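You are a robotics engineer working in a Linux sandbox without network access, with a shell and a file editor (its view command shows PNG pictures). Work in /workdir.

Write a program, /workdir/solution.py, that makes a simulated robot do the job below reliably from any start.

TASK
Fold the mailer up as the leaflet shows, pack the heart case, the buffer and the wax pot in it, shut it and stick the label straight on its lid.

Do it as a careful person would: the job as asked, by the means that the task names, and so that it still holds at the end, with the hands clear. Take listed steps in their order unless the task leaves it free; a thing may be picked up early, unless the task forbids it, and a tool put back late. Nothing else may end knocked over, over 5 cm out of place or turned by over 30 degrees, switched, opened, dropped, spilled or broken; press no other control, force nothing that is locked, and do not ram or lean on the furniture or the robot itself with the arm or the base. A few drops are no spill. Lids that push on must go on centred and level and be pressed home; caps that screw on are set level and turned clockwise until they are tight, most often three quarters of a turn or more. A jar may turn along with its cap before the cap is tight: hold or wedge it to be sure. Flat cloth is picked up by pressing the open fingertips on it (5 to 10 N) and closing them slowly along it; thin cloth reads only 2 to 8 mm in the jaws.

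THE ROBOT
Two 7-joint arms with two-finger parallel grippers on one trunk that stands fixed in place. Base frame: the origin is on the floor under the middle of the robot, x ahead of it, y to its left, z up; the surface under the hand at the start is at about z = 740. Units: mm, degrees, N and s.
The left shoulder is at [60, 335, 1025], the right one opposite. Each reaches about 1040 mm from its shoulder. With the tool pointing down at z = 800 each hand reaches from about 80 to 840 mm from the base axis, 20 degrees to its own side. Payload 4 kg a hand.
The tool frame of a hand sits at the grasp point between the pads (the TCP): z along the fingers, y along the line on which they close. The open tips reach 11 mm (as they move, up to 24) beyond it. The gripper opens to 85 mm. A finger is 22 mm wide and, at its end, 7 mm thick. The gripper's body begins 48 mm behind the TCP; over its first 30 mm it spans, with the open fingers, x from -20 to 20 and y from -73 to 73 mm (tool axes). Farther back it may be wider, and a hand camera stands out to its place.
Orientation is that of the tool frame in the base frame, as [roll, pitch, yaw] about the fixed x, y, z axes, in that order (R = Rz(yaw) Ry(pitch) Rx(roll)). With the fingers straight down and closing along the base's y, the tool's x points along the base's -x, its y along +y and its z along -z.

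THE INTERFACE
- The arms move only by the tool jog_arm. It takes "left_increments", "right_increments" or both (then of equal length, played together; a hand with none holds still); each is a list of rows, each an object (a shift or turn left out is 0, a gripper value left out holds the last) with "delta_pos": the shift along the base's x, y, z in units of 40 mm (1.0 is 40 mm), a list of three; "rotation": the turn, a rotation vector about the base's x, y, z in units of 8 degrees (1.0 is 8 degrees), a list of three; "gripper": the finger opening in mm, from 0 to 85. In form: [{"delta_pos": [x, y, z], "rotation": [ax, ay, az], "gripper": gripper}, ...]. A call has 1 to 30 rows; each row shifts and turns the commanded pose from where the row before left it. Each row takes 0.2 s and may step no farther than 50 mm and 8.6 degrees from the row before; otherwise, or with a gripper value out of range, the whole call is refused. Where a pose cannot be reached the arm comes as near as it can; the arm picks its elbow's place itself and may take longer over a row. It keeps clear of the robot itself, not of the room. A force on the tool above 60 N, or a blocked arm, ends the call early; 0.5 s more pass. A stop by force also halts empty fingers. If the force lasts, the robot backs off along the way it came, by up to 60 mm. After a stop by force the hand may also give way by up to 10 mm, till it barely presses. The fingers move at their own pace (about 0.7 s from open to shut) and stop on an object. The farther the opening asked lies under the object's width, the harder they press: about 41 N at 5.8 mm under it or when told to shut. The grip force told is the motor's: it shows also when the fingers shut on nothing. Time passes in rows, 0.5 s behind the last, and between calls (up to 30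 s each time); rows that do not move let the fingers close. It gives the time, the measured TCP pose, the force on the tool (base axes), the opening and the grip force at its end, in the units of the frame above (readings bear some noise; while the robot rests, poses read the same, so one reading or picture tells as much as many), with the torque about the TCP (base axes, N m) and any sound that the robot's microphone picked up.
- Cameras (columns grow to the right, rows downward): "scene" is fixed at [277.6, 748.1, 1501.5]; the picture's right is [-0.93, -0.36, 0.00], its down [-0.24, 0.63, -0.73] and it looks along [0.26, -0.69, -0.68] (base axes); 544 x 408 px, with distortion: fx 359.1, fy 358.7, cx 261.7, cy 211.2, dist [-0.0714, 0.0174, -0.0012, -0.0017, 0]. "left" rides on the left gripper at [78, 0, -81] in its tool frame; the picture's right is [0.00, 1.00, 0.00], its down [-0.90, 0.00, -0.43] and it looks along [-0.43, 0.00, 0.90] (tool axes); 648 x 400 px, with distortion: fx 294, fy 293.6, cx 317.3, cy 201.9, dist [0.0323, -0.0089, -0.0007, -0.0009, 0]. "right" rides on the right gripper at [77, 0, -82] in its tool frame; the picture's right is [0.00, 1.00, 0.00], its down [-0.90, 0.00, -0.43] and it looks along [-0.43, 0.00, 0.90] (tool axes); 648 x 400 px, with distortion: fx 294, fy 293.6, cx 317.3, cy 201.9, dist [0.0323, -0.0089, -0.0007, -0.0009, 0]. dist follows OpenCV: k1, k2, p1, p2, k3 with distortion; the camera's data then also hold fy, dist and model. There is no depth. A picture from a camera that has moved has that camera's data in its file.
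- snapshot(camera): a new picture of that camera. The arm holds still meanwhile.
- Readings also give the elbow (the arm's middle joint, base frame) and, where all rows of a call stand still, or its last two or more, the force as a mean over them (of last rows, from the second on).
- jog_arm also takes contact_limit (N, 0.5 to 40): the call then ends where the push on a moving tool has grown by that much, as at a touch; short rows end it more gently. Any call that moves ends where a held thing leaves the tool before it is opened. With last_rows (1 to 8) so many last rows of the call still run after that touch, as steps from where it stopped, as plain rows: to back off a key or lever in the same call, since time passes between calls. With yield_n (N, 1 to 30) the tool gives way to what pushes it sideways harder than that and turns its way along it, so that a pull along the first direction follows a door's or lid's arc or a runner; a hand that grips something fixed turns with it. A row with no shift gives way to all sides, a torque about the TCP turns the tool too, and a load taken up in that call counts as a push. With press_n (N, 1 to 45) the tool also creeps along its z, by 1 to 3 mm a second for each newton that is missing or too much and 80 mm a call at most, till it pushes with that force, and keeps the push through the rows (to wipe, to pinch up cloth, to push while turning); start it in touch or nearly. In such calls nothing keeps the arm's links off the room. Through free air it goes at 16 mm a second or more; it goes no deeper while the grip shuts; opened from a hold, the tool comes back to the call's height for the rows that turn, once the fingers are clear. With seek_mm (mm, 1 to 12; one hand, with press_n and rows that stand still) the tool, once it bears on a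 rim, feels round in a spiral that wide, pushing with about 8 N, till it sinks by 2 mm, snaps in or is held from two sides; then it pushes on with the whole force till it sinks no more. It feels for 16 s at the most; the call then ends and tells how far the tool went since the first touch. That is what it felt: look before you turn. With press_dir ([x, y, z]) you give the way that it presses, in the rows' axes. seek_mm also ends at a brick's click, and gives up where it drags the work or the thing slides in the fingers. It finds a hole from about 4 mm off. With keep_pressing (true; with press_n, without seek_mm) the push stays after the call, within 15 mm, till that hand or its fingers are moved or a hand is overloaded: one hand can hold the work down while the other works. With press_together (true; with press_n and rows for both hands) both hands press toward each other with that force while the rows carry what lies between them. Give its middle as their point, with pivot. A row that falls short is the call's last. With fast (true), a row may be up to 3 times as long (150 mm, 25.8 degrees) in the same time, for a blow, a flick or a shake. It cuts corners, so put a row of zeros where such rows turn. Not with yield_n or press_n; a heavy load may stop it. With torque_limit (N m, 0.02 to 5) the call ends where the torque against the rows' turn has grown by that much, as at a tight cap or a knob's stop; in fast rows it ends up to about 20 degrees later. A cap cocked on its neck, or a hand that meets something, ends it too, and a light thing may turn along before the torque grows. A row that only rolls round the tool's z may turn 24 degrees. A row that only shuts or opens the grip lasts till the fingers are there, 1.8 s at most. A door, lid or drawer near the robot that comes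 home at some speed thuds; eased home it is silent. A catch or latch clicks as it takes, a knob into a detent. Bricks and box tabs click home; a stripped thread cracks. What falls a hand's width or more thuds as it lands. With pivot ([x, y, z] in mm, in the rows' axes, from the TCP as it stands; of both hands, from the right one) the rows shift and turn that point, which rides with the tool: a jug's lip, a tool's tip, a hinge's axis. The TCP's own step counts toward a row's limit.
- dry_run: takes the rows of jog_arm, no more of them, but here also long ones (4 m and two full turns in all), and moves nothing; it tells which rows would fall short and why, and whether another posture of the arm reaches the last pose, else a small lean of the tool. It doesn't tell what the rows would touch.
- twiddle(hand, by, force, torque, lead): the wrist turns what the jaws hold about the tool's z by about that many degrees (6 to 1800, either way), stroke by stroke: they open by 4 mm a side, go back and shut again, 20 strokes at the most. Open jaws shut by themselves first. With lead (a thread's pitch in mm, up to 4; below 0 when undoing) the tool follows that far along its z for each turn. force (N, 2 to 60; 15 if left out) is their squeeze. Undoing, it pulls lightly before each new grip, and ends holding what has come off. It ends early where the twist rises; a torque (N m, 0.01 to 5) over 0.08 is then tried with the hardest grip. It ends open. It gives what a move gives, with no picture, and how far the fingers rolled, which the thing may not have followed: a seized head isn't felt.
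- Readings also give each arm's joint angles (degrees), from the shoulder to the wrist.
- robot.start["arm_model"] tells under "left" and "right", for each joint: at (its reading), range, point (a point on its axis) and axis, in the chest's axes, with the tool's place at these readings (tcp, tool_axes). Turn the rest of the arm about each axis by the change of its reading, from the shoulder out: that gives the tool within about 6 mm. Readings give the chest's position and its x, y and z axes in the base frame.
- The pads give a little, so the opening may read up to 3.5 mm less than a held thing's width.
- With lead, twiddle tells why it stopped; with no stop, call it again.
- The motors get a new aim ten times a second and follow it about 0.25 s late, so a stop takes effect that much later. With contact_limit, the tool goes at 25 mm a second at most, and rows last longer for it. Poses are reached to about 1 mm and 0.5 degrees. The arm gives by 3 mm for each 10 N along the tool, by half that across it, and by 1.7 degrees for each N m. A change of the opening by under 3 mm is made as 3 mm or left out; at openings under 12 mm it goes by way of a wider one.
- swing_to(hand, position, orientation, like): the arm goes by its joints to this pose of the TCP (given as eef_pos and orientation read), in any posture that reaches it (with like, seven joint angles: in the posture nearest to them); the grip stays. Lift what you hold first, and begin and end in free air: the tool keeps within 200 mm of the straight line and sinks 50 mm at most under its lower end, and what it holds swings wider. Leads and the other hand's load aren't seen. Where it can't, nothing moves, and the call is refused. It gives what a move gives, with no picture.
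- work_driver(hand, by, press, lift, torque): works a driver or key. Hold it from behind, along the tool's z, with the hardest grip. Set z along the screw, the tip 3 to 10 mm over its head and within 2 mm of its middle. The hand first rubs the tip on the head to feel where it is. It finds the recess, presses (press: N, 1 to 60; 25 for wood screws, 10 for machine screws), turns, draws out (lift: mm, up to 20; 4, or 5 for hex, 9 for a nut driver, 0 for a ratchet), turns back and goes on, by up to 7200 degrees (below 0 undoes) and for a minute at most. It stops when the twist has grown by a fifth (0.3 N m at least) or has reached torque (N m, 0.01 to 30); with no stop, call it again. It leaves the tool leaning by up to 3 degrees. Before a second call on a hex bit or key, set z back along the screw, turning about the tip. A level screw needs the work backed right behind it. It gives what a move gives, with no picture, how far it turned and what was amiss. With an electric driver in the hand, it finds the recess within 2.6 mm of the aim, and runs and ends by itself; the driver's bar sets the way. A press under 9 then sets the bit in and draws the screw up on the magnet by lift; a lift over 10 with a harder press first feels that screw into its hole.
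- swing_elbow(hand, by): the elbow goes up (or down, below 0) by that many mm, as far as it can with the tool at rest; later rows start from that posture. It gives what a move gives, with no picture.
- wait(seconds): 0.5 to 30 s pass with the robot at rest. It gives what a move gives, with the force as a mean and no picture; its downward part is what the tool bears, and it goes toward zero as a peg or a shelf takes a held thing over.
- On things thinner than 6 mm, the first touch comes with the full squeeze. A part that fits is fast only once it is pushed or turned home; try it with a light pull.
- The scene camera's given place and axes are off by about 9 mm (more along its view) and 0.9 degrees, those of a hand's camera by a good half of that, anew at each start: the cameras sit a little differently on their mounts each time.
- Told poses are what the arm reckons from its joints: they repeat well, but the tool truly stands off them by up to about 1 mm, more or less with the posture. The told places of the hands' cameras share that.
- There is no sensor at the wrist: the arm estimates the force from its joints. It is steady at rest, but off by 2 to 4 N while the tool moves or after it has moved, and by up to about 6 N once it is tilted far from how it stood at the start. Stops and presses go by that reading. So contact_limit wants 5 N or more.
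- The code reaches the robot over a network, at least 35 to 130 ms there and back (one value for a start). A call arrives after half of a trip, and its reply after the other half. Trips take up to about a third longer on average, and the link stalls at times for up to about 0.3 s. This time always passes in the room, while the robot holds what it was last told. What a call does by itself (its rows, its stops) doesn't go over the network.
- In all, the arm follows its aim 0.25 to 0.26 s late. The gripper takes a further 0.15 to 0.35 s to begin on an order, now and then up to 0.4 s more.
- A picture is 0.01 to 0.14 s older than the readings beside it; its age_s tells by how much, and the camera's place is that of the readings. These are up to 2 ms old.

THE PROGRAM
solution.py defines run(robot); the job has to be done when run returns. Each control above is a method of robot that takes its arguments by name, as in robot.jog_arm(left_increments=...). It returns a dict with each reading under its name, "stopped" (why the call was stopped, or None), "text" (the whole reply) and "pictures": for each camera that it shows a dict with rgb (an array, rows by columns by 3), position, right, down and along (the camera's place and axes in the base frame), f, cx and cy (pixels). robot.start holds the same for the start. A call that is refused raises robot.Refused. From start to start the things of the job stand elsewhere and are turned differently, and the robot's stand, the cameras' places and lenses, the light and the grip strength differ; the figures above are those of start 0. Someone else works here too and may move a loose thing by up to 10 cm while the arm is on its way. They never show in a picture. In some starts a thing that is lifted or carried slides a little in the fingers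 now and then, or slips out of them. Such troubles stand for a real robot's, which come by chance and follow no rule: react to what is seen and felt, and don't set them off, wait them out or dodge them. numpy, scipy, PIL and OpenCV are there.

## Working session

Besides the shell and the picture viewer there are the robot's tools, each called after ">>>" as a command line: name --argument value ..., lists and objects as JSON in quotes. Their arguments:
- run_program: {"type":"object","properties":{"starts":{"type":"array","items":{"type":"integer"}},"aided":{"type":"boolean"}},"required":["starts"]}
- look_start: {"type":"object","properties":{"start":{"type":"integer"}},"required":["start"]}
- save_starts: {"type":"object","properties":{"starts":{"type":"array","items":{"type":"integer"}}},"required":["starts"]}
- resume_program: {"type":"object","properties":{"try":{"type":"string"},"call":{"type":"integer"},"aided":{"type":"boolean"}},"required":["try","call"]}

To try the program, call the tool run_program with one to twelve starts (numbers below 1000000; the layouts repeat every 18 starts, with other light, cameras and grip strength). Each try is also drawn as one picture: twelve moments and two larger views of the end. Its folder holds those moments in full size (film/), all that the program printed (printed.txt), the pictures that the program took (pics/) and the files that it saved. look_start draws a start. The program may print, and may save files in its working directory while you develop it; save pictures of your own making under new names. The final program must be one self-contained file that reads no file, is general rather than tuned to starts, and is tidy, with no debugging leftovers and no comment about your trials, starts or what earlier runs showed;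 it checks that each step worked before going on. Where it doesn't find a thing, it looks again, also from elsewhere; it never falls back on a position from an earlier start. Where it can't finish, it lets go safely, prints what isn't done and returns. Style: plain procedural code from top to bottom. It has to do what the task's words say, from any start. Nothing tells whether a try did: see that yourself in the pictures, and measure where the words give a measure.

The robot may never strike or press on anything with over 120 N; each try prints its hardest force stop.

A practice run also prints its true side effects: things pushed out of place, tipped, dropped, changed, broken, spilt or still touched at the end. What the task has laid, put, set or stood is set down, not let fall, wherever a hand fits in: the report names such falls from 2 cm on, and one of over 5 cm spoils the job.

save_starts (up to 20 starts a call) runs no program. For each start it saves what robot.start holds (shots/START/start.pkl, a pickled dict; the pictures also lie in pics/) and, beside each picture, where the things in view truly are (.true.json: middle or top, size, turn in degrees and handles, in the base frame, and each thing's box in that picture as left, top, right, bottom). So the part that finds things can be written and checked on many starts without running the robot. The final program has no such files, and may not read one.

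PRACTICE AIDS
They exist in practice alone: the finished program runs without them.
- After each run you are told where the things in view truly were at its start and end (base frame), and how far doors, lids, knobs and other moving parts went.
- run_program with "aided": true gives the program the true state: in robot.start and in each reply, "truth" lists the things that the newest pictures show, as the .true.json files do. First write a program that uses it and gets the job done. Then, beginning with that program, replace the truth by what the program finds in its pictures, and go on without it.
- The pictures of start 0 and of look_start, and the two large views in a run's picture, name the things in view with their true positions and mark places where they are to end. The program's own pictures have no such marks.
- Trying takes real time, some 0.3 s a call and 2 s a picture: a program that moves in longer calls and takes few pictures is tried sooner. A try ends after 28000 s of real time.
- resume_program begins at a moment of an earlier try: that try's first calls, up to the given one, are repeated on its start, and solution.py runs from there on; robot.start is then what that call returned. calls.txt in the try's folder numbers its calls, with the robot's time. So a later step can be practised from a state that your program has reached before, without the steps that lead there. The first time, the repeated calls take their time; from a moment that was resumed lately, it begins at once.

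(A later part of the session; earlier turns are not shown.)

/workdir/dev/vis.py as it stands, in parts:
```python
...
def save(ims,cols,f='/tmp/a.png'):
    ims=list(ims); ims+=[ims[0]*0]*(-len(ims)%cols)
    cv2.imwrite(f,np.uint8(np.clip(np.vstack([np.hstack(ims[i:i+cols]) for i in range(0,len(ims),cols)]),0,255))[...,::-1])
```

>>> run_program --starts '[108,109,110,111,112,113,114,115,116]'

```text
start 108: the program ran to its end; ended at 436 s after 219 calls; force stops 0; side effects: none; picture: runs/083_start108/film.png
truly, at the start (base frame, mm): mailer middle [517.0, -25.0, 741.0], turned -106.0 degrees; heart case middle [440.0, 416.0, 748.0], turned 170.0 degrees; mailer inside top [520.0, -26.0, 743.0], turned -106.0 degrees; buffer middle [646.0, 325.0, 748.0], turned 115.0 degrees; wax pot middle [730.0, 192.0, 748.0], turned 25.0 degrees; label middle [691.0, -386.0, 815.0], turned -65.0 degrees; mailer right outer wall middle [478.0, -155.0, 741.0], turned to -0.0 degrees (shut 90.0, open 0.0); mailer right back ear middle [573.0, -168.0, 741.0], turned to 0.0 degrees (shut 90.0, open 0.0); mailer right wall top middle [467.0, -194.0, 741.0], turned to 0.0 degrees (shut 90.0, open 0.0); mailer right inner wall middle [455.0, -233.0, 741.0], turned to 0.0 degrees (shut 90.0, open 0.0); mailer right front ear middle [391.0, -114.0, 741.0], turned to -0.0 degrees (shut 90.0, open 0.0); mailer back wall middle [609.0, -52.0, 741.0], turned to -0.0 degrees (shut 90.0, open 0.0); mailer right lid wing middle [667.0, -189.0, 741.0], turned to 0.0 degrees (shut 90.0, open 0.0); mailer left inner wall middle [578.0, 183.0, 741.0], turned to 0.0 degrees (shut 90.0, open 0.0); mailer left wall top middle [567.0, 145.0, 741.0], turned to 0.0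 degrees (shut 90.0, open 0.0); mailer left front ear middle [460.0, 119.0, 741.0], turned to -0.0 degrees (shut 90.0, open 0.0)
truly, at the end (base frame, mm): label middle [513.0, -26.0, 816.0], turned -86.0 degrees; mailer lid middle [512.0, -6.0, 814.0], turned to 91.5 degrees (shut 90.0, open 0.0); mailer left wall top middle [505.0, 89.0, 816.0], turned to 91.3 degrees (shut 90.0, open 0.0); mailer right wall top middle [519.0, -101.0, 817.0], turned to 89.3 degrees (shut 90.0, open 0.0); mailer right lid wing middle [520.0, -88.0, 787.0], turned to 99.8 degrees (shut 90.0, open 0.0); mailer left lid wing middle [508.0, 76.0, 787.0], turned to 99.9 degrees (shut 90.0, open 0.0); mailer front wall middle [453.0, -10.0, 779.0], turned to 89.4 degrees (shut 90.0, open 0.0); mailer tuck flap middle [456.0, -10.0, 778.0], turned to 88.2 degrees (shut 90.0, open 0.0); mailer left outer wall middle [504.0, 92.0, 779.0], turned to 89.6 degrees (shut 90.0, open 0.0); mailer left inner wall middle [505.0, 85.0, 779.0], turned to 88.1 degrees (shut 90.0, open 0.0); mailer right front ear middle [486.0, -103.0, 778.0], turned to 89.5 degrees (shut 90.0, open 0.0); mailer right inner wall middle [518.0, -97.0, 780.0], turned to 90.2 degrees (shut 90.0, open 0.0); mailer right outer wall middle [519.0, -104.0, 779.0], turned to 89.6 degrees (shut 90.0, open 0.0); mailer back wall middle [570.0, -1.0, 779.0], turned to 90.8 degrees (shut 90.0, open 0.0); label feeder middle [725.0, -370.0, 777.0], turned -65.0 degrees
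truly, parts that move: mailer right outer wall turns from 90 (shut) to 0 (open) degrees: -0 at the start, -0 to 90.4 on the way, 89.6 at the end; mailer right back ear turns from 90 (shut) to 0 (open) degrees: 0 at the start, -1 to 156.3 on the way, 89.5 at the end; mailer right wall top turns from 90 (shut) to 0 (open) degrees: 0 at the start, -0.2 to 92.1 on the way, 89.3 at the end; mailer right inner wall turns from 90 (shut) to 0 (open) degrees: 0 at the start, 0 to 111 on the way, 90.2 at the end; mailer right front ear turns from 90 (shut) to 0 (open) degrees: -0 at the start, -33.1 to 153.7 on the way, 89.5 at the end; mailer back wall turns from 90 (shut) to 0 (open) degrees: -0 at the start, -0.1 to 91 on the way, 90.8 at the end; mailer right lid wing turns from 90 (shut) to 0 (open) degrees: 0 at the start, 0 to 172 on the way, 99.8 at the end; mailer left inner wall turns from 90 (shut) to 0 (open) degrees: 0 at the start, 0 to 102.1 on the way, 88.1 at the end
The mailer is folded, packed, shut and labelled.

start 109: the program ran to its end; ended at 459 s after 239 calls; force stops 0; side effects: none; picture: runs/083_start109/film.png
truly, at the start (base frame, mm): mailer middle [547.0, -29.0, 741.0], turned -99.0 degrees; heart case middle [464.0, 273.0, 748.0], turned 14.0 degrees; mailer inside top [551.0, -30.0, 743.0], turned -99.0 degrees; buffer middle [754.0, 204.0, 748.0], turned -91.0 degrees; wax pot middle [427.0, 455.0, 748.0], turned 60.0 degrees; label middle [622.0, -313.0, 815.0], turned -59.0 degrees; mailer right outer wall middle [526.0, -164.0, 741.0], turned to -0.0 degrees (shut 90.0, open 0.0); mailer right wall top middle [520.0, -204.0, 741.0], turned to 0.0 degrees (shut 90.0, open 0.0); mailer right front ear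 middle [434.0, -135.0, 741.0], turned to -0.0 degrees (shut 90.0, open 0.0); mailer right inner wall middle [513.0, -244.0, 741.0], turned to 0.0 degrees (shut 90.0, open 0.0); mailer right back ear middle [622.0, -164.0, 741.0], turned to 0.0 degrees (shut 90.0, open 0.0); label feeder middle [654.0, -294.0, 777.0], turned -59.0 degrees; mailer front wall middle [452.0, -14.0, 741.0], turned to -0.0 degrees (shut 90.0, open 0.0); mailer back wall middle [643.0, -45.0, 741.0], turned to -0.0 degrees (shut 90.0, open 0.0); mailer left inner wall middle [581.0, 185.0, 741.0], turned to 0.0 degrees (shut 90.0, open 0.0); mailer right lid wing middle [718.0, -173.0, 741.0], turned to 0.0 degrees (shut 90.0, open 0.0)
truly, at the end (base frame, mm): mailer middle [500.0, 58.0, 741.0], turned -90.0 degrees; label middle [511.0, 37.0, 816.0], turned -90.0 degrees; mailer right wall top middle [500.0, -37.0, 817.0], turned to 88.3 degrees (shut 90.0, open 0.0); mailer left wall top middle [501.0, 153.0, 817.0], turned to 89.6 degrees (shut 90.0, open 0.0); mailer lid middle [501.0, 58.0, 814.0], turned to 91.5 degrees (shut 90.0, open 0.0); mailer right lid wing middle [502.0, -24.0, 787.0], turned to 99.8 degrees (shut 90.0, open 0.0); mailer right front ear middle [467.0, -37.0, 778.0], turned to 89.5 degrees (shut 90.0, open 0.0); mailer right inner wall middle [500.0, -33.0, 780.0], turned to 91.1 degrees (shut 90.0, open 0.0); mailer right outer wall middle [500.0, -40.0, 779.0], turned to 89.6 degrees (shut 90.0, open 0.0); mailer front wall middle [441.0, 58.0, 779.0], turned to 89.4 degrees (shut 90.0, open 0.0); mailer left lid wing middle [503.0, 141.0, 787.0], turned to 99.1 degrees (shut 90.0, open 0.0); mailer tuck flap middle [444.0, 58.0, 778.0], turned to 88.2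 degrees (shut 90.0, open 0.0); mailer left outer wall middle [501.0, 157.0, 779.0], turned to 89.6 degrees (shut 90.0, open 0.0); mailer left inner wall middle [501.0, 150.0, 780.0], turned to 89.9 degrees (shut 90.0, open 0.0); mailer back wall middle [559.0, 58.0, 779.0], turned to 90.8 degrees (shut 90.0, open 0.0)
truly, parts that move: mailer right outer wall turns from 90 (shut) to 0 (open) degrees: -0 at the start, -0 to 90.4 on the way, 89.6 at the end; mailer right wall top turns from 90 (shut) to 0 (open) degrees: 0 at the start, -0.1 to 91.2 on the way, 88.3 at the end; mailer right front ear turns from 90 (shut) to 0 (open) degrees: -0 at the start, -34.3 to 151.6 on the way, 89.5 at the end; mailer right inner wall turns from 90 (shut) to 0 (open) degrees: 0 at the start, 0 to 110 on the way, 91.1 at the end; mailer right back ear turns from 90 (shut) to 0 (open) degrees: 0 at the start, -1.4 to 156.6 on the way, 89.5 at the end; mailer front wall turns from 90 (shut) to 0 (open) degrees: -0 at the start, -0 to 148.6 on the way, 89.4 at the end; mailer back wall turns from 90 (shut) to 0 (open) degrees: -0 at the start, -0.5 to 91 on the way, 90.8 at the end; mailer left inner wall turns from 90 (shut) to 0 (open) degrees: 0 at the start, 0 to 111.3 on the way, 89.9 at the end
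Stopped, because the label has not come to lie straight on its place. Not done: label it.

start 110: the program ran to its end; ended at 432 s after 225 calls; force stops 0; side effects: none; picture: runs/083_start110/film.png
truly, at the start (base frame, mm): mailer middle [528.0, -87.0, 742.0], turned -125.0 degrees; heart case middle [661.0, 343.0, 748.0], turned -104.0 degrees; mailer inside top [532.0, -89.0, 743.0], turned -125.0 degrees; buffer middle [494.0, 338.0, 748.0], turned 61.0 degrees; wax pot middle [576.0, 239.0, 748.0], turned -113.0 degrees; label middle [596.0, -393.0, 815.0], turned -104.0 degrees; mailer left front ear middle [519.0, 67.0, 741.0], turned to 0.0 degrees (shut 90.0, open 0.0); mailer left inner wall middle [652.0, 91.0, 742.0], turned to 0.0 degrees (shut 90.0, open 0.0); mailer left wall top middle [629.0, 58.0, 742.0], turned to 0.0 degrees (shut 90.0, open 0.0); mailer left outer wall middle [606.0, 25.0, 742.0], turned to 0.0 degrees (shut 90.0, open 0.0); mailer right front ear middle [381.0, -133.0, 742.0], turned to -0.0 degrees (shut 90.0, open 0.0); mailer right outer wall middle [451.0, -199.0, 742.0], turned to -0.0 degrees (shut 90.0, open 0.0); mailer front wall middle [449.0, -32.0, 742.0], turned to -0.0 degrees (shut 90.0, open 0.0); mailer right wall top middle [427.0, -232.0, 741.0], turned to 0.0 degrees (shut 90.0, open 0.0); mailer right inner wall middle [405.0, -266.0, 741.0], turned to 0.0 degrees (shut 90.0, open 0.0); mailer right back ear middle [537.0, -241.0, 742.0], turned to -0.0 degrees (shut 90.0, open 0.0)
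truly, at the end (base frame, mm): mailer middle [478.0, 19.0, 741.0], turned -93.0 degrees; label middle [480.0, -3.0, 816.0], turned -92.0 degrees; mailer right wall top middle [472.0, -76.0, 816.0], turned to 93.0 degrees (shut 90.0, open 0.0); mailer lid middle [478.0, 19.0, 814.0], turned to 91.5 degrees (shut 90.0, open 0.0); mailer left wall top middle [483.0, 114.0, 816.0], turned to 91.0 degrees (shut 90.0, open 0.0); mailer right lid wing middle [475.0, -64.0, 787.0], turned to 99.5 degrees (shut 90.0, open 0.0); mailer right inner wall middle [472.0, -72.0, 779.0], turned to 86.4 degrees (shut 90.0, open 0.0); mailer right front ear middle [439.0, -74.0, 778.0], turned to 89.5 degrees (shut 90.0, open 0.0); mailer left lid wing middle [484.0, 101.0, 787.0], turned to 99.7 degrees (shut 90.0, open 0.0); mailer right outer wall middle [472.0, -80.0, 779.0], turned to 89.7 degrees (shut 90.0, open 0.0); mailer left outer wall middle [483.0, 117.0, 779.0], turned to 89.6 degrees (shut 90.0, open 0.0); mailer front wall middle [418.0, 22.0, 779.0], turned to 89.4 degrees (shut 90.0, open 0.0); mailer tuck flap middle [421.0, 22.0, 778.0], turned to 88.2 degrees (shut 90.0, open 0.0); mailer left inner wall middle [483.0, 110.0, 779.0], turned to 88.4 degrees (shut 90.0, open 0.0); mailer back wall middle [536.0, 16.0, 779.0], turned to 90.8 degrees (shut 90.0, open 0.0)
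truly, parts that move: mailer left front ear turns from 90 (shut) to 0 (open) degrees: 0 at the start, -29.3 to 157.4 on the way, 89.5 at the end; mailer left inner wall turns from 90 (shut) to 0 (open) degrees: 0 at the start, 0 to 109.7 on the way, 88.4 at the end; mailer left wall top turns from 90 (shut) to 0 (open) degrees: 0 at the start, 0 to 98.5 on the way, 91 at the end; mailer left outer wall turns from 90 (shut) to 0 (open) degrees: 0 at the start, 0 to 90.3 on the way, 89.6 at the end; mailer right front ear turns from 90 (shut) to 0 (open) degrees: -0 at the start, -29.3 to 154.4 on the way, 89.5 at the end; mailer right outer wall turns from 90 (shut) to 0 (open) degrees: -0 at the start, -0 to 90.4 on the way, 89.7 at the end; mailer front wall turns from 90 (shut) to 0 (open) degrees: -0 at the start, -0 to 147.6 on the way, 89.4 at the end; mailer right wall top turns from 90 (shut) to 0 (open) degrees: 0 at the start, -0.1 to 94.1 on the way, 93 at the end
The mailer is folded, packed, shut and labelled.

start 111: the program ran to its end; ended at 525 s after 255 calls; force stops 0; side effects: none; picture: runs/083_start111/film.png
truly, at the start (base frame, mm): mailer middle [551.0, -88.0, 741.0], turned -98.0 degrees; heart case middle [825.0, 155.0, 748.0], turned 106.0 degrees; mailer inside top [555.0, -89.0, 743.0], turned -98.0 degrees; buffer middle [592.0, 340.0, 748.0], turned -6.0 degrees; wax pot middle [721.0, 196.0, 748.0], turned -19.0 degrees; label middle [655.0, -420.0, 815.0], turned -69.0 degrees; mailer right outer wall middle [532.0, -223.0, 741.0], turned to -0.0 degrees (shut 90.0, open 0.0); mailer right wall top middle [526.0, -263.0, 741.0], turned to 0.0 degrees (shut 90.0, open 0.0); mailer right front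 ear middle [440.0, -195.0, 741.0], turned to -0.0 degrees (shut 90.0, open 0.0); mailer right inner wall middle [520.0, -303.0, 741.0], turned to 0.0 degrees (shut 90.0, open 0.0); mailer left inner wall middle [582.0, 127.0, 741.0], turned to 0.0 degrees (shut 90.0, open 0.0); mailer right back ear middle [628.0, -222.0, 741.0], turned to 0.0 degrees (shut 90.0, open 0.0); mailer front wall middle [456.0, -74.0, 741.0], turned to -0.0 degrees (shut 90.0, open 0.0); mailer left wall top middle [576.0, 87.0, 741.0], turned to 0.0 degrees (shut 90.0, open 0.0); mailer left front ear middle [474.0, 46.0, 741.0], turned to -0.0 degrees (shut 90.0, open 0.0); mailer back wall middle [647.0, -102.0, 741.0], turned to -0.0 degrees (shut 90.0, open 0.0)
truly, at the end (base frame, mm): label middle [510.0, -27.0, 816.0], turned -88.0 degrees; mailer lid middle [509.0, -6.0, 814.0], turned to 91.5 degrees (shut 90.0, open 0.0); mailer right wall top middle [510.0, -101.0, 817.0], turned to 90.2 degrees (shut 90.0, open 0.0); mailer left wall top middle [506.0, 89.0, 816.0], turned to 92.7 degrees (shut 90.0, open 0.0); mailer right lid wing middle [512.0, -88.0, 787.0], turned to 99.7 degrees (shut 90.0, open 0.0); mailer front wall middle [449.0, -7.0, 779.0], turned to 89.4 degrees (shut 90.0, open 0.0); mailer tuck flap middle [452.0, -7.0, 778.0], turned to 88.2 degrees (shut 90.0, open 0.0); mailer left lid wing middle [508.0, 78.0, 786.0], turned to 96.3 degrees (shut 90.0, open 0.0); mailer right inner wall middle [510.0, -97.0, 780.0], turned to 89.2 degrees (shut 90.0, open 0.0); mailer right front ear middle [477.0, -102.0, 778.0], turned to 89.5 degrees (shut 90.0, open 0.0); mailer left outer wall middle [506.0, 93.0, 779.0], turned to 89.6 degrees (shut 90.0, open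 0.0); mailer right outer wall middle [510.0, -104.0, 779.0], turned to 89.6 degrees (shut 90.0, open 0.0); mailer left inner wall middle [506.0, 85.0, 779.0], turned to 86.8 degrees (shut 90.0, open 0.0); mailer back wall middle [566.0, -5.0, 779.0], turned to 90.8 degrees (shut 90.0, open 0.0)
truly, parts that move: mailer right outer wall turns from 90 (shut) to 0 (open) degrees: -0 at the start, -0 to 90.4 on the way, 89.6 at the end; mailer right wall top turns from 90 (shut) to 0 (open) degrees: 0 at the start, -0.2 to 92.4 on the way, 90.2 at the end; mailer right front ear turns from 90 (shut) to 0 (open) degrees: -0 at the start, -33.8 to 155.1 on the way, 89.5 at the end; mailer right inner wall turns from 90 (shut) to 0 (open) degrees: 0 at the start, -0.1 to 109 on the way, 89.2 at the end; mailer left inner wall turns from 90 (shut) to 0 (open) degrees: 0 at the start, 0 to 107.7 on the way, 86.8 at the end; mailer right back ear turns from 90 (shut) to 0 (open) degrees: 0 at the start, -0.8 to 156.1 on the way, 89.5 at the end; mailer front wall turns from 90 (shut) to 0 (open) degrees: -0 at the start, -0 to 148.5 on the way, 89.4 at the end; mailer left wall top turns from 90 (shut) to 0 (open) degrees: 0 at the start, -0.1 to 99.5 on the way, 92.7 at the end
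The mailer is folded, packed, shut and labelled.

start 112: the program ran to its end; ended at 441 s after 224 calls; force stops 0; side effects: none; picture: runs/083_start112/film.png
truly, at the start (base frame, mm): mailer middle [432.0, 4.0, 741.0], turned -92.0 degrees; heart case middle [497.0, 365.0, 748.0], turned 126.0 degrees; mailer inside top [436.0, 4.0, 743.0], turned -92.0 degrees; buffer middle [780.0, 267.0, 748.0], turned 25.0 degrees; wax pot middle [618.0, 237.0, 748.0], turned 114.0 degrees; label middle [661.0, -321.0, 815.0], turned -90.0 degrees; mailer left inner wall middle [441.0, 221.0, 741.0], turned to 0.0 degrees (shut 90.0, open 0.0); mailer left wall top middle [439.0, 181.0, 741.0], turned to 0.0 degrees (shut 90.0, open 0.0); mailer right outer wall middle [426.0, -132.0, 741.0], turned to -0.0 degrees (shut 90.0, open 0.0); mailer right back ear middle [522.0, -121.0, 741.0], turned to 0.0 degrees (shut 90.0, open 0.0); mailer right wall top middle [424.0, -172.0, 741.0], turned to 0.0 degrees (shut 90.0, open 0.0); mailer back wall middle [528.0, 0.0, 741.0], turned to -0.0 degrees (shut 90.0, open 0.0); mailer left back ear middle [532.0, 122.0, 741.0], turned to 0.0 degrees (shut 90.0, open 0.0); mailer left outer wall middle [438.0, 140.0, 741.0], turned to -0.0 degrees (shut 90.0, open 0.0); mailer right front ear middle [332.0, -113.0, 741.0], turned to -0.0 degrees (shut 90.0, open 0.0); mailer right inner wall middle [423.0, -213.0, 741.0], turned to 0.0 degrees (shut 90.0, open 0.0)
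truly, at the end (base frame, mm): mailer middle [428.0, 6.0, 741.0], turned -90.0 degrees; label middle [430.0, -13.0, 816.0], turned -88.0 degrees; mailer lid middle [428.0, 6.0, 814.0], turned to 91.5 degrees (shut 90.0, open 0.0); mailer left wall top middle [427.0, 101.0, 816.0], turned to 93.3 degrees (shut 90.0, open 0.0); mailer right wall top middle [429.0, -89.0, 816.0], turned to 93.2 degrees (shut 90.0, open 0.0); mailer right lid wing middle [430.0, -76.0, 787.0], turned to 99.8 degrees (shut 90.0, open 0.0); mailer left lid wing middle [429.0, 89.0, 786.0], turned to 97.8 degrees (shut 90.0, open 0.0); mailer left outer wall middle [427.0, 104.0, 779.0], turned to 89.7 degrees (shut 90.0, open 0.0); mailer right inner wall middle [429.0, -86.0, 779.0], turned to 86.3 degrees (shut 90.0, open 0.0); mailer front wall middle [369.0, 5.0, 779.0], turned to 89.4 degrees (shut 90.0, open 0.0); mailer tuck flap middle [372.0, 5.0, 778.0], turned to 88.2 degrees (shut 90.0, open 0.0); mailer left inner wall middle [427.0, 97.0, 779.0], turned to 86.2 degrees (shut 90.0, open 0.0); mailer right front ear middle [396.0, -89.0, 778.0], turned to 89.5 degrees (shut 90.0, open 0.0); mailer right outer wall middle [429.0, -93.0, 779.0], turned to 89.7 degrees (shut 90.0, open 0.0); mailer back wall middle [486.0, 6.0, 779.0], turned to 90.8 degrees (shut 90.0, open 0.0); label feeder middle [698.0, -322.0, 777.0], turned -90.0 degrees
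truly, parts that move: mailer left inner wall turns from 90 (shut) to 0 (open) degrees: 0 at the start, 0 to 105.5 on the way, 86.2 at the end; mailer left wall top turns from 90 (shut) to 0 (open) degrees: 0 at the start, 0 to 99.4 on the way, 93.3 at the end; mailer right outer wall turns from 90 (shut) to 0 (open) degrees: -0 at the start, -0 to 90.4 on the way, 89.7 at the end; mailer right back ear turns from 90 (shut) to 0 (open) degrees: 0 at the start, -1.3 to 156.7 on the way, 89.5 at the end; mailer right wall top turns from 90 (shut) to 0 (open) degrees: 0 at the start, -0.1 to 94.2 on the way, 93.2 at the end; mailer back wall turns from 90 (shut) to 0 (open) degrees: -0 at the start, -0 to 90.9 on the way, 90.8 at the end; mailer left back ear turns from 90 (shut) to 0 (open) degrees: 0 at the start, -0.2 to 157.2 on the way, 89.5 at the end; mailer left outer wall turns from 90 (shut) to 0 (open) degrees: -0 at the start, -0 to 90.3 on the way, 89.7 at the end
The mailer is folded, packed, shut and labelled.

start 113: the program ran to its end; ended at 458 s after 218 calls; force stops 0; side effects: none; picture: runs/083_start113/film.png
truly, at the start (base frame, mm): mailer middle [488.0, 28.0, 741.0], turned -68.0 degrees; heart case middle [530.0, 356.0, 748.0], turned -172.0 degrees; mailer inside top [492.0, 30.0, 743.0], turned -68.0 degrees; buffer middle [654.0, 406.0, 748.0], turned -48.0 degrees; wax pot middle [362.0, 319.0, 748.0], turned -11.0 degrees; label middle [629.0, -342.0, 815.0], turned -52.0 degrees; mailer right wall top middle [553.0, -136.0, 741.0], turned to 0.0 degrees (shut 90.0, open 0.0); mailer right outer wall middle [538.0, -98.0, 741.0], turned to -0.0 degrees (shut 90.0, open 0.0); mailer right inner wall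 middle [568.0, -173.0, 741.0], turned to 0.0 degrees (shut 90.0, open 0.0); mailer right front ear middle [444.0, -120.0, 741.0], turned to -0.0 degrees (shut 90.0, open 0.0); mailer right back ear middle [621.0, -49.0, 741.0], turned to 0.0 degrees (shut 90.0, open 0.0); mailer left lid wing middle [623.0, 206.0, 741.0], turned to 0.0 degrees (shut 90.0, open 0.0); brass hook middle [627.0, 615.0, 774.0], turned -90.0 degrees; label feeder middle [658.0, -319.0, 777.0], turned -52.0 degrees; mailer left inner wall middle [408.0, 230.0, 741.0], turned to 0.0 degrees (shut 90.0, open 0.0); mailer left back ear middle [531.0, 176.0, 741.0], turned to 0.0 degrees (shut 90.0, open 0.0)
truly, at the end (base frame, mm): mailer middle [454.0, 47.0, 741.0], turned -89.0 degrees; label middle [457.0, 30.0, 816.0], turned -89.0 degrees; mailer lid middle [455.0, 47.0, 814.0], turned to 91.5 degrees (shut 90.0, open 0.0); mailer right wall top middle [455.0, -49.0, 816.0], turned to 94.1 degrees (shut 90.0, open 0.0); mailer left wall top middle [453.0, 142.0, 816.0], turned to 93.3 degrees (shut 90.0, open 0.0); mailer right lid wing middle [457.0, -36.0, 787.0], turned to 99.8 degrees (shut 90.0, open 0.0); mailer left lid wing middle [455.0, 129.0, 787.0], turned to 99.8 degrees (shut 90.0, open 0.0); mailer right inner wall middle [455.0, -45.0, 779.0], turned to 85.4 degrees (shut 90.0, open 0.0); mailer right front ear middle [422.0, -49.0, 778.0], turned to 89.5 degrees (shut 90.0, open 0.0); mailer left outer wall middle [453.0, 145.0, 779.0], turned to 89.7 degrees (shut 90.0, open 0.0); mailer front wall middle [395.0, 46.0, 779.0], turned to 89.4 degrees (shut 90.0, open 0.0); mailer tuck flap middle [398.0, 46.0, 778.0], turned to 88.2 degrees (shut 90.0, open 0.0);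 mailer right outer wall middle [455.0, -52.0, 779.0], turned to 89.7 degrees (shut 90.0, open 0.0); mailer left inner wall middle [453.0, 138.0, 779.0], turned to 86.1 degrees (shut 90.0, open 0.0); mailer back wall middle [513.0, 47.0, 779.0], turned to 90.8 degrees (shut 90.0, open 0.0); label feeder middle [658.0, -318.0, 777.0], turned -52.0 degrees
truly, parts that move: mailer right wall top turns from 90 (shut) to 0 (open) degrees: 0 at the start, -0.1 to 94.4 on the way, 94.1 at the end; mailer right outer wall turns from 90 (shut) to 0 (open) degrees: -0 at the start, -0 to 90.4 on the way, 89.7 at the end; mailer right inner wall turns from 90 (shut) to 0 (open) degrees: 0 at the start, 0 to 110.3 on the way, 85.4 at the end; mailer right front ear turns from 90 (shut) to 0 (open) degrees: -0 at the start, -49.8 to 152.8 on the way, 89.5 at the end; mailer right back ear turns from 90 (shut) to 0 (open) degrees: 0 at the start, -1.2 to 159 on the way, 89.5 at the end; mailer left lid wing turns from 90 (shut) to 0 (open) degrees: 0 at the start, -0.7 to 172 on the way, 99.8 at the end; mailer left inner wall turns from 90 (shut) to 0 (open) degrees: 0 at the start, 0 to 110.1 on the way, 86.1 at the end; mailer left back ear turns from 90 (shut) to 0 (open) degrees: 0 at the start, -0.2 to 161.2 on the way, 89.5 at the end
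The mailer is folded, packed, shut and labelled.

start 114: the program ran to its end; ended at 196 s after 104 calls; force stops 0; side effects: pk box left dust is still touched; picture: runs/083_start114/film.png
truly, at the start (base frame, mm): mailer middle [562.0, -5.0, 741.0], turned -98.0 degrees; heart case middle [581.0, 424.0, 748.0], turned 111.0 degrees; mailer inside top [566.0, -6.0, 743.0], turned -98.0 degrees; buffer middle [695.0, 470.0, 748.0], turned 170.0 degrees; wax pot middle [479.0, 242.0, 748.0], turned 52.0 degrees; label middle [740.0, -332.0, 815.0], turned -60.0 degrees; mailer right outer wall middle [542.0, -140.0, 741.0], turned to -0.0 degrees (shut 90.0, open 0.0); mailer right wall top middle [536.0, -180.0, 741.0], turned to 0.0 degrees (shut 90.0, open 0.0); mailer right front ear middle [450.0, -111.0, 741.0], turned to -0.0 degrees (shut 90.0, open 0.0); mailer right inner wall middle [531.0, -220.0, 741.0], turned to 0.0 degrees (shut 90.0, open 0.0); mailer right back ear middle [638.0, -139.0, 741.0], turned to 0.0 degrees (shut 90.0, open 0.0); mailer front wall middle [466.0, 9.0, 741.0], turned to 0.0 degrees (shut 90.0, open 0.0); mailer back wall middle [657.0, -19.0, 741.0], turned to -0.0 degrees (shut 90.0, open 0.0); mailer left inner wall middle [593.0, 210.0, 741.0], turned to 0.0 degrees (shut 90.0, open 0.0); mailer left front ear middle [485.0, 129.0, 741.0], turned to -0.0 degrees (shut 90.0, open 0.0); mailer left wall top middle [587.0, 170.0, 741.0], turned to 0.0 degrees (shut 90.0, open 0.0)
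truly, at the end (base frame, mm): mailer middle [461.0, 26.0, 741.0], turned -68.0 degrees; heart case middle [581.0, 424.0, 748.0], turned 111.0 degrees; mailer inside top [465.0, 27.0, 743.0], turned -68.0 degrees; buffer middle [695.0, 470.0, 748.0], turned 170.0 degrees; wax pot middle [476.0, 332.0, 748.0], turned 61.0 degrees; label middle [740.0, -332.0, 815.0], turned -60.0 degrees; mailer left lid wing middle [553.0, 186.0, 843.0], turned to 1.5 degrees (shut 90.0, open 0.0); mailer left back ear middle [493.0, 169.0, 769.0], turned to -0.4 degrees (shut 90.0, open 0.0); mailer lid middle [596.0, 79.0, 842.0], turned to 0.1 degrees (shut 90.0, open 0.0); mailer tuck flap middle [651.0, 101.0, 912.0], turned to 0.0 degrees (shut 90.0, open 0.0); mailer back wall middle [539.0, 56.0, 770.0], turned to 49.5 degrees (shut 90.0, open 0.0); mailer left outer wall middle [411.0, 152.0, 741.0], turned to -0.0 degrees (shut 90.0, open 0.0); mailer left wall top middle [396.0, 190.0, 742.0], turned to 0.6 degrees (shut 90.0, open 0.0); mailer left inner wall middle [381.0, 228.0, 742.0], turned to 0.3 degrees (shut 90.0, open 0.0); mailer right lid wing middle [636.0, -29.0, 843.0], turned to 4.1 degrees (shut 90.0, open 0.0); mailer left front ear middle [351.0, 111.0, 776.0], turned to -17.7 degrees (shut 90.0, open 0.0)
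truly, parts that move: mailer right outer wall turns from 90 (shut) to 0 (open) degrees: -0 at the start, -7.3 to 7.8 on the way, 0.2 at the end; mailer right wall top turns from 90 (shut) to 0 (open) degrees: 0 at the start, -0.2 to 35.6 on the way, 30.9 at the end; mailer right front ear turns from 90 (shut) to 0 (open) degrees: -0 at the start, -35.9 to 155.9 on the way, 81.4 at the end; mailer right inner wall turns from 90 (shut) to 0 (open) degrees: 0 at the start, -0.7 to 12 on the way, -0.6 at the end; mailer right back ear turns from 90 (shut) to 0 (open) degrees: 0 at the start, -0.8 to 94.6 on the way, 51.3 at the end; mailer front wall turns from 90 (shut) to 0 (open) degrees: 0 at the start, 0 to 149 on the way, 83.3 at the end; mailer back wall turns from 90 (shut) to 0 (open) degrees: -0 at the start, -0.1 to 90.2 on the way, 49.5 at the end; mailer left inner wall turns from 90 (shut) to 0 (open) degrees: 0 at the start, 0 to 0.5 on the way, 0.3 at the end
Stopped, because the right wall does not come into the fingers. Not done: fold the mailer, pack it, shut it, label it.

start 115: the program ran to its end; ended at 446 s after 233 calls; force stops 0; side effects: none; picture: runs/083_start115/film.png
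truly, at the start (base frame, mm): mailer middle [548.0, -105.0, 741.0], turned -71.0 degrees; heart case middle [576.0, 351.0, 748.0], turned -28.0 degrees; mailer inside top [552.0, -104.0, 743.0], turned -71.0 degrees; buffer middle [800.0, 144.0, 748.0], turned -54.0 degrees; wax pot middle [762.0, 273.0, 748.0], turned -68.0 degrees; label middle [677.0, -445.0, 815.0], turned -103.0 degrees; mailer right front ear middle [496.0, -251.0, 741.0], turned to -0.0 degrees (shut 90.0, open 0.0); mailer right outer wall middle [591.0, -234.0, 741.0], turned to -0.0 degrees (shut 90.0, open 0.0); mailer front wall middle [457.0, -136.0, 741.0], turned to -0.0 degrees (shut 90.0, open 0.0); mailer right wall top middle [604.0, -273.0, 741.0], turned to 0.0 degrees (shut 90.0, open 0.0); mailer right inner wall middle [617.0, -311.0, 741.0], turned to 0.0 degrees (shut 90.0, open 0.0); mailer right back ear middle [677.0, -190.0, 741.0], turned to 0.0 degrees (shut 90.0, open 0.0); mailer back wall middle [639.0, -75.0, 741.0], turned to -0.0 degrees (shut 90.0, open 0.0); mailer left front ear middle [419.0, -21.0, 741.0], turned to -0.0 degrees (shut 90.0, open 0.0); mailer left inner wall middle [479.0, 100.0, 741.0], turned to 0.0 degrees (shut 90.0, open 0.0); mailer left wall top middle [492.0, 62.0, 741.0], turned to 0.0 degrees (shut 90.0, open 0.0)
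truly, at the end (base frame, mm): label middle [501.0, -54.0, 816.0], turned -85.0 degrees; mailer lid middle [497.0, -35.0, 814.0], turned to 91.5 degrees (shut 90.0, open 0.0); mailer left wall top middle [489.0, 60.0, 816.0], turned to 93.6 degrees (shut 90.0, open 0.0); mailer right wall top middle [505.0, -130.0, 816.0], turned to 93.3 degrees (shut 90.0, open 0.0); mailer right lid wing middle [506.0, -117.0, 787.0], turned to 99.7 degrees (shut 90.0, open 0.0); mailer front wall middle [438.0, -40.0, 779.0], turned to 89.4 degrees (shut 90.0, open 0.0); mailer left lid wing middle [492.0, 47.0, 787.0], turned to 99.7 degrees (shut 90.0, open 0.0); mailer tuck flap middle [441.0, -39.0, 778.0], turned to 88.2 degrees (shut 90.0, open 0.0); mailer left outer wall middle [489.0, 63.0, 779.0], turned to 89.7 degrees (shut 90.0, open 0.0); mailer left inner wall middle [489.0, 56.0, 779.0], turned to 85.9 degrees (shut 90.0, open 0.0); mailer right inner wall middle [504.0, -126.0, 779.0], turned to 86.2 degrees (shut 90.0, open 0.0); mailer right front ear middle [472.0, -132.0, 778.0], turned to 89.5 degrees (shut 90.0, open 0.0); mailer right outer wall middle [505.0, -133.0, 779.0], turned to 89.7 degrees (shut 90.0, open 0.0); mailer back wall middle [555.0, -30.0, 779.0], turned to 90.8 degrees (shut 90.0, open 0.0)
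truly, parts that move: mailer right front ear turns from 90 (shut) to 0 (open) degrees: -0 at the start, -46.5 to 154 on the way, 89.5 at the end; mailer right outer wall turns from 90 (shut) to 0 (open) degrees: -0 at the start, -0 to 90.4 on the way, 89.7 at the end; mailer front wall turns from 90 (shut) to 0 (open) degrees: -0 at the start, -0 to 151.7 on the way, 89.4 at the end; mailer right wall top turns from 90 (shut) to 0 (open) degrees: 0 at the start, -0.2 to 96.2 on the way, 93.3 at the end; mailer right inner wall turns from 90 (shut) to 0 (open) degrees: 0 at the start, 0 to 110.3 on the way, 86.2 at the end; mailer right back ear turns from 90 (shut) to 0 (open) degrees: 0 at the start, -1.1 to 157.1 on the way, 89.5 at the end; mailer back wall turns from 90 (shut) to 0 (open) degrees: -0 at the start, -0 to 91 on the way, 90.8 at the end; mailer left front ear turns from 90 (shut) to 0 (open) degrees: -0 at the start, -46.5 to 154.1 on the way, 89.5 at the end
The mailer is folded, packed, shut and labelled.

start 116: the program ran to its end; ended at 420 s after 219 calls; force stops 0; side effects: none; picture: runs/083_start116/film.png
truly, at the start (base frame, mm): mailer middle [560.0, -95.0, 741.0], turned -80.0 degrees; heart case middle [574.0, 363.0, 748.0], turned 50.0 degrees; mailer inside top [564.0, -95.0, 743.0], turned -80.0 degrees; buffer middle [732.0, 261.0, 748.0], turned -151.0 degrees; wax pot middle [448.0, 279.0, 748.0], turned -90.0 degrees; label middle [744.0, -374.0, 815.0], turned -116.0 degrees; mailer right front ear middle [488.0, -231.0, 741.0], turned to -0.0 degrees (shut 90.0, open 0.0); mailer left inner wall middle [523.0, 119.0, 741.0], turned to 0.0 degrees (shut 90.0, open 0.0); mailer right outer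 wall middle [584.0, -229.0, 741.0], turned to -0.0 degrees (shut 90.0, open 0.0); mailer right wall top middle [591.0, -269.0, 741.0], turned to 0.0 degrees (shut 90.0, open 0.0); mailer front wall middle [466.0, -112.0, 741.0], turned to -0.0 degrees (shut 90.0, open 0.0); mailer left wall top middle [530.0, 79.0, 741.0], turned to 0.0 degrees (shut 90.0, open 0.0); mailer right inner wall middle [598.0, -309.0, 741.0], turned to 0.0 degrees (shut 90.0, open 0.0); mailer right back ear middle [675.0, -198.0, 741.0], turned to 0.0 degrees (shut 90.0, open 0.0); mailer left outer wall middle [537.0, 39.0, 741.0], turned to -0.0 degrees (shut 90.0, open 0.0); mailer back wall middle [656.0, -79.0, 741.0], turned to -0.0 degrees (shut 90.0, open 0.0)
truly, at the end (base frame, mm): label middle [515.0, -26.0, 816.0], turned -86.0 degrees; mailer left wall top middle [506.0, 90.0, 816.0], turned to 92.4 degrees (shut 90.0, open 0.0); mailer lid middle [513.0, -5.0, 814.0], turned to 91.5 degrees (shut 90.0, open 0.0); mailer right wall top middle [520.0, -100.0, 816.0], turned to 91.4 degrees (shut 90.0, open 0.0); mailer right lid wing middle [521.0, -87.0, 787.0], turned to 99.6 degrees (shut 90.0, open 0.0); mailer front wall middle [454.0, -9.0, 779.0], turned to 89.4 degrees (shut 90.0, open 0.0); mailer tuck flap middle [457.0, -9.0, 778.0], turned to 88.2 degrees (shut 90.0, open 0.0); mailer left lid wing middle [509.0, 77.0, 787.0], turned to 99.7 degrees (shut 90.0, open 0.0); mailer left outer wall middle [506.0, 93.0, 779.0], turned to 89.6 degrees (shut 90.0, open 0.0); mailer right front ear middle [487.0, -102.0, 778.0], turned to 89.5 degrees (shut 90.0, open 0.0); mailer right inner wall middle [520.0, -96.0, 779.0], turned to 88.1 degrees (shut 90.0, open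 0.0); mailer left inner wall middle [506.0, 86.0, 779.0], turned to 87.0 degrees (shut 90.0, open 0.0); mailer right outer wall middle [520.0, -103.0, 779.0], turned to 89.6 degrees (shut 90.0, open 0.0); mailer back wall middle [571.0, -1.0, 779.0], turned to 90.8 degrees (shut 90.0, open 0.0)
truly, parts that move: mailer right front ear turns from 90 (shut) to 0 (open) degrees: -0 at the start, -41.7 to 154.5 on the way, 89.5 at the end; mailer left inner wall turns from 90 (shut) to 0 (open) degrees: 0 at the start, 0 to 110.3 on the way, 87 at the end; mailer right outer wall turns from 90 (shut) to 0 (open) degrees: -0 at the start, -0 to 90.4 on the way, 89.6 at the end; mailer right wall top turns from 90 (shut) to 0 (open) degrees: 0 at the start, -0.2 to 96.1 on the way, 91.4 at the end; mailer front wall turns from 90 (shut) to 0 (open) degrees: -0 at the start, -0 to 150.4 on the way, 89.4 at the end; mailer left wall top turns from 90 (shut) to 0 (open) degrees: 0 at the start, 0 to 98.5 on the way, 92.4 at the end; mailer right inner wall turns from 90 (shut) to 0 (open) degrees: 0 at the start, 0 to 111.6 on the way, 88.1 at the end; mailer right back ear turns from 90 (shut) to 0 (open) degrees: 0 at the start, -1.1 to 157.8 on the way, 89.5 at the end
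The mailer is folded, packed, shut and labelled.
```

View /workdir/runs/083_start114/film.png

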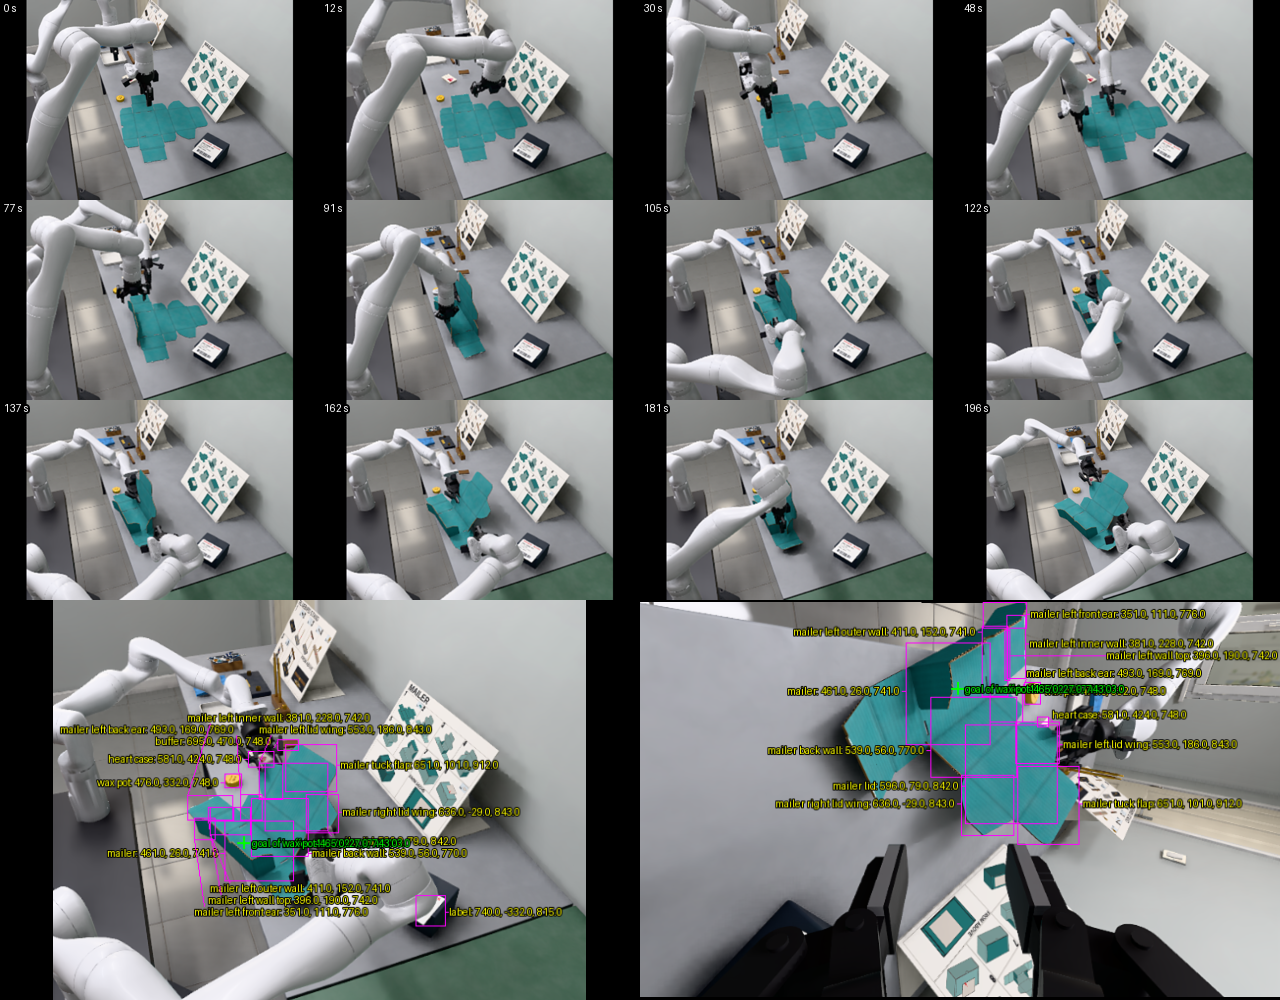

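```bash
cd /workdir; ls runs/083_start114 runs/083_start114/pics runs/083_start114/film; sed -n 1,110p runs/083_start114/calls.txt | cut -c1-170
```

```text
runs/083_start114:
calls.txt
film
film.png
pics
printed.txt
solution.py

runs/083_start114/film:
00_0s.png
01_12s.png
02_30s.png
03_48s.png
04_77s.png
05_91s.png
06_105s.png
07_122s.png
08_137s.png
09_162s.png
10_181s.png
11_196s.png

runs/083_start114/pics:
000_left.json
000_left.png
000_right.json
000_right.png
000_scene.json
000_scene.png
004_left.json
004_left.png
005_right.json
005_right.png
007_left.json
007_left.png
008_right.json
008_right.png
011_left.json
011_left.png
012_right.json
012_right.png
015_left.json
015_left.png
017_left.json
017_left.png
020_left.json
020_left.png
025_left.json
025_left.png
028_right.json
028_right.png
031_left.json
031_left.png
042_right.json
042_right.png
056_right.json
056_right.png
1 7.0 s swing_to
2 9.0 s swing_to
3 9.1 s snapshot
4 9.1 s snapshot
5 11.9 s jog_arm
6 12.0 s snapshot
7 12.0 s snapshot
8 15.0 s jog_arm
9 15.1 s snapshot
10 15.1 s snapshot
11 23.6 s swing_to
12 23.7 s snapshot
13 25.4 s swing_to
14 25.5 s snapshot
15 29.7 s jog_arm
16 29.8 s snapshot
17 31.5 s jog_arm
18 34.3 s jog_arm
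19 35.6 s jog_arm
20 35.7 s snapshot
21 38.0 s jog_arm
22 40.5 s swing_to
23 40.6 s snapshot
24 42.5 s jog_arm
25 42.5 s snapshot
26 44.0 s jog_arm
27 45.4 s jog_arm
28 47.5 s jog_arm
29 51.8 s jog_arm
30 72.3 s wait
31 74.2 s jog_arm
32 77.4 s jog_arm
33 77.5 s snapshot
34 79.3 s jog_arm
35 80.6 s jog_arm
36 81.4 s jog_arm
37 82.7 s jog_arm
38 84.4 s jog_arm
39 85.6 s jog_arm
40 86.9 s jog_arm
41 91.1 s jog_arm
42 91.8 s jog_arm
43 93.2 s jog_arm
44 95.9 s jog_arm
45 96.0 s snapshot
46 98.9 s jog_arm
47 104.7 s jog_arm
48 106.5 s jog_arm
49 108.1 s jog_arm
50 113.8 s jog_arm
51 115.8 s jog_arm
52 117.3 s jog_arm
53 118.3 s jog_arm
54 119.4 s jog_arm
55 122.0 s jog_arm
56 123.8 s jog_arm
57 125.0 s jog_arm
58 126.3 s jog_arm
59 127.6 s jog_arm
60 128.8 s jog_arm
61 130.1 s jog_arm
62 131.3 s jog_arm
63 132.6 s jog_arm
64 134.1 s jog_arm
65 136.8 s jog_arm
66 137.8 s jog_arm
67 139.3 s jog_arm
68 140.9 s jog_arm
69 141.8 s jog_arm
70 143.0 s jog_arm
71 145.6 s jog_arm
72 147.3 s jog_arm
73 148.6 s jog_arm
74 149.9 s jog_arm
75 151.1 s jog_arm
76 152.4 s jog_arm
77 153.6 s jog_arm
78 154.9 s jog_arm
79 156.2 s jog_arm
80 157.7 s jog_arm
81 160.4 s jog_arm
82 161.8 s jog_arm
83 162.9 s jog_arm
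84 164.5 s jog_arm
85 165.4 s jog_arm
86 166.6 s jog_arm
87 169.2 s jog_arm
88 170.9 s jog_arm
89 172.1 s jog_arm
90 173.5 s jog_arm
91 174.8 s jog_arm
92 176.0 s jog_arm
93 177.2 s jog_arm
94 178.5 s jog_arm
95 179.9 s jog_arm
96 181.3 s jog_arm
97 184.6 s jog_arm
98 186.2 s jog_arm
99 187.3 s jog_arm
100 188.3 s jog_arm
101 189.7 s jog_arm
102 191.6 s jog_arm
103 193.7 s jog_arm
104 195.7 s jog_arm
```

```bash
cd /workdir; python - <<'E'
from PIL import Image
d='runs/083_start114/'
ims=[Image.open(d+f).convert('RGB') for f in ['film/04_77s.png','film/05_91s.png','film/06_105s.png','film/07_122s.png','pics/042_right.png','pics/056_right.png']]
print([i.size for i in ims])
W=Image.new('RGB',(1296,1216))
for k,i in enumerate(ims): W.paste(i.resize((648,int(648*i.size[1]/i.size[0]))).crop((0,0,648,405)),((k%2)*648,(k//2)*405))
W.save('/tmp/a.png')
E
```

```text
[(640, 400), (640, 400), (640, 400), (640, 400), (648, 400), (648, 400)]
```

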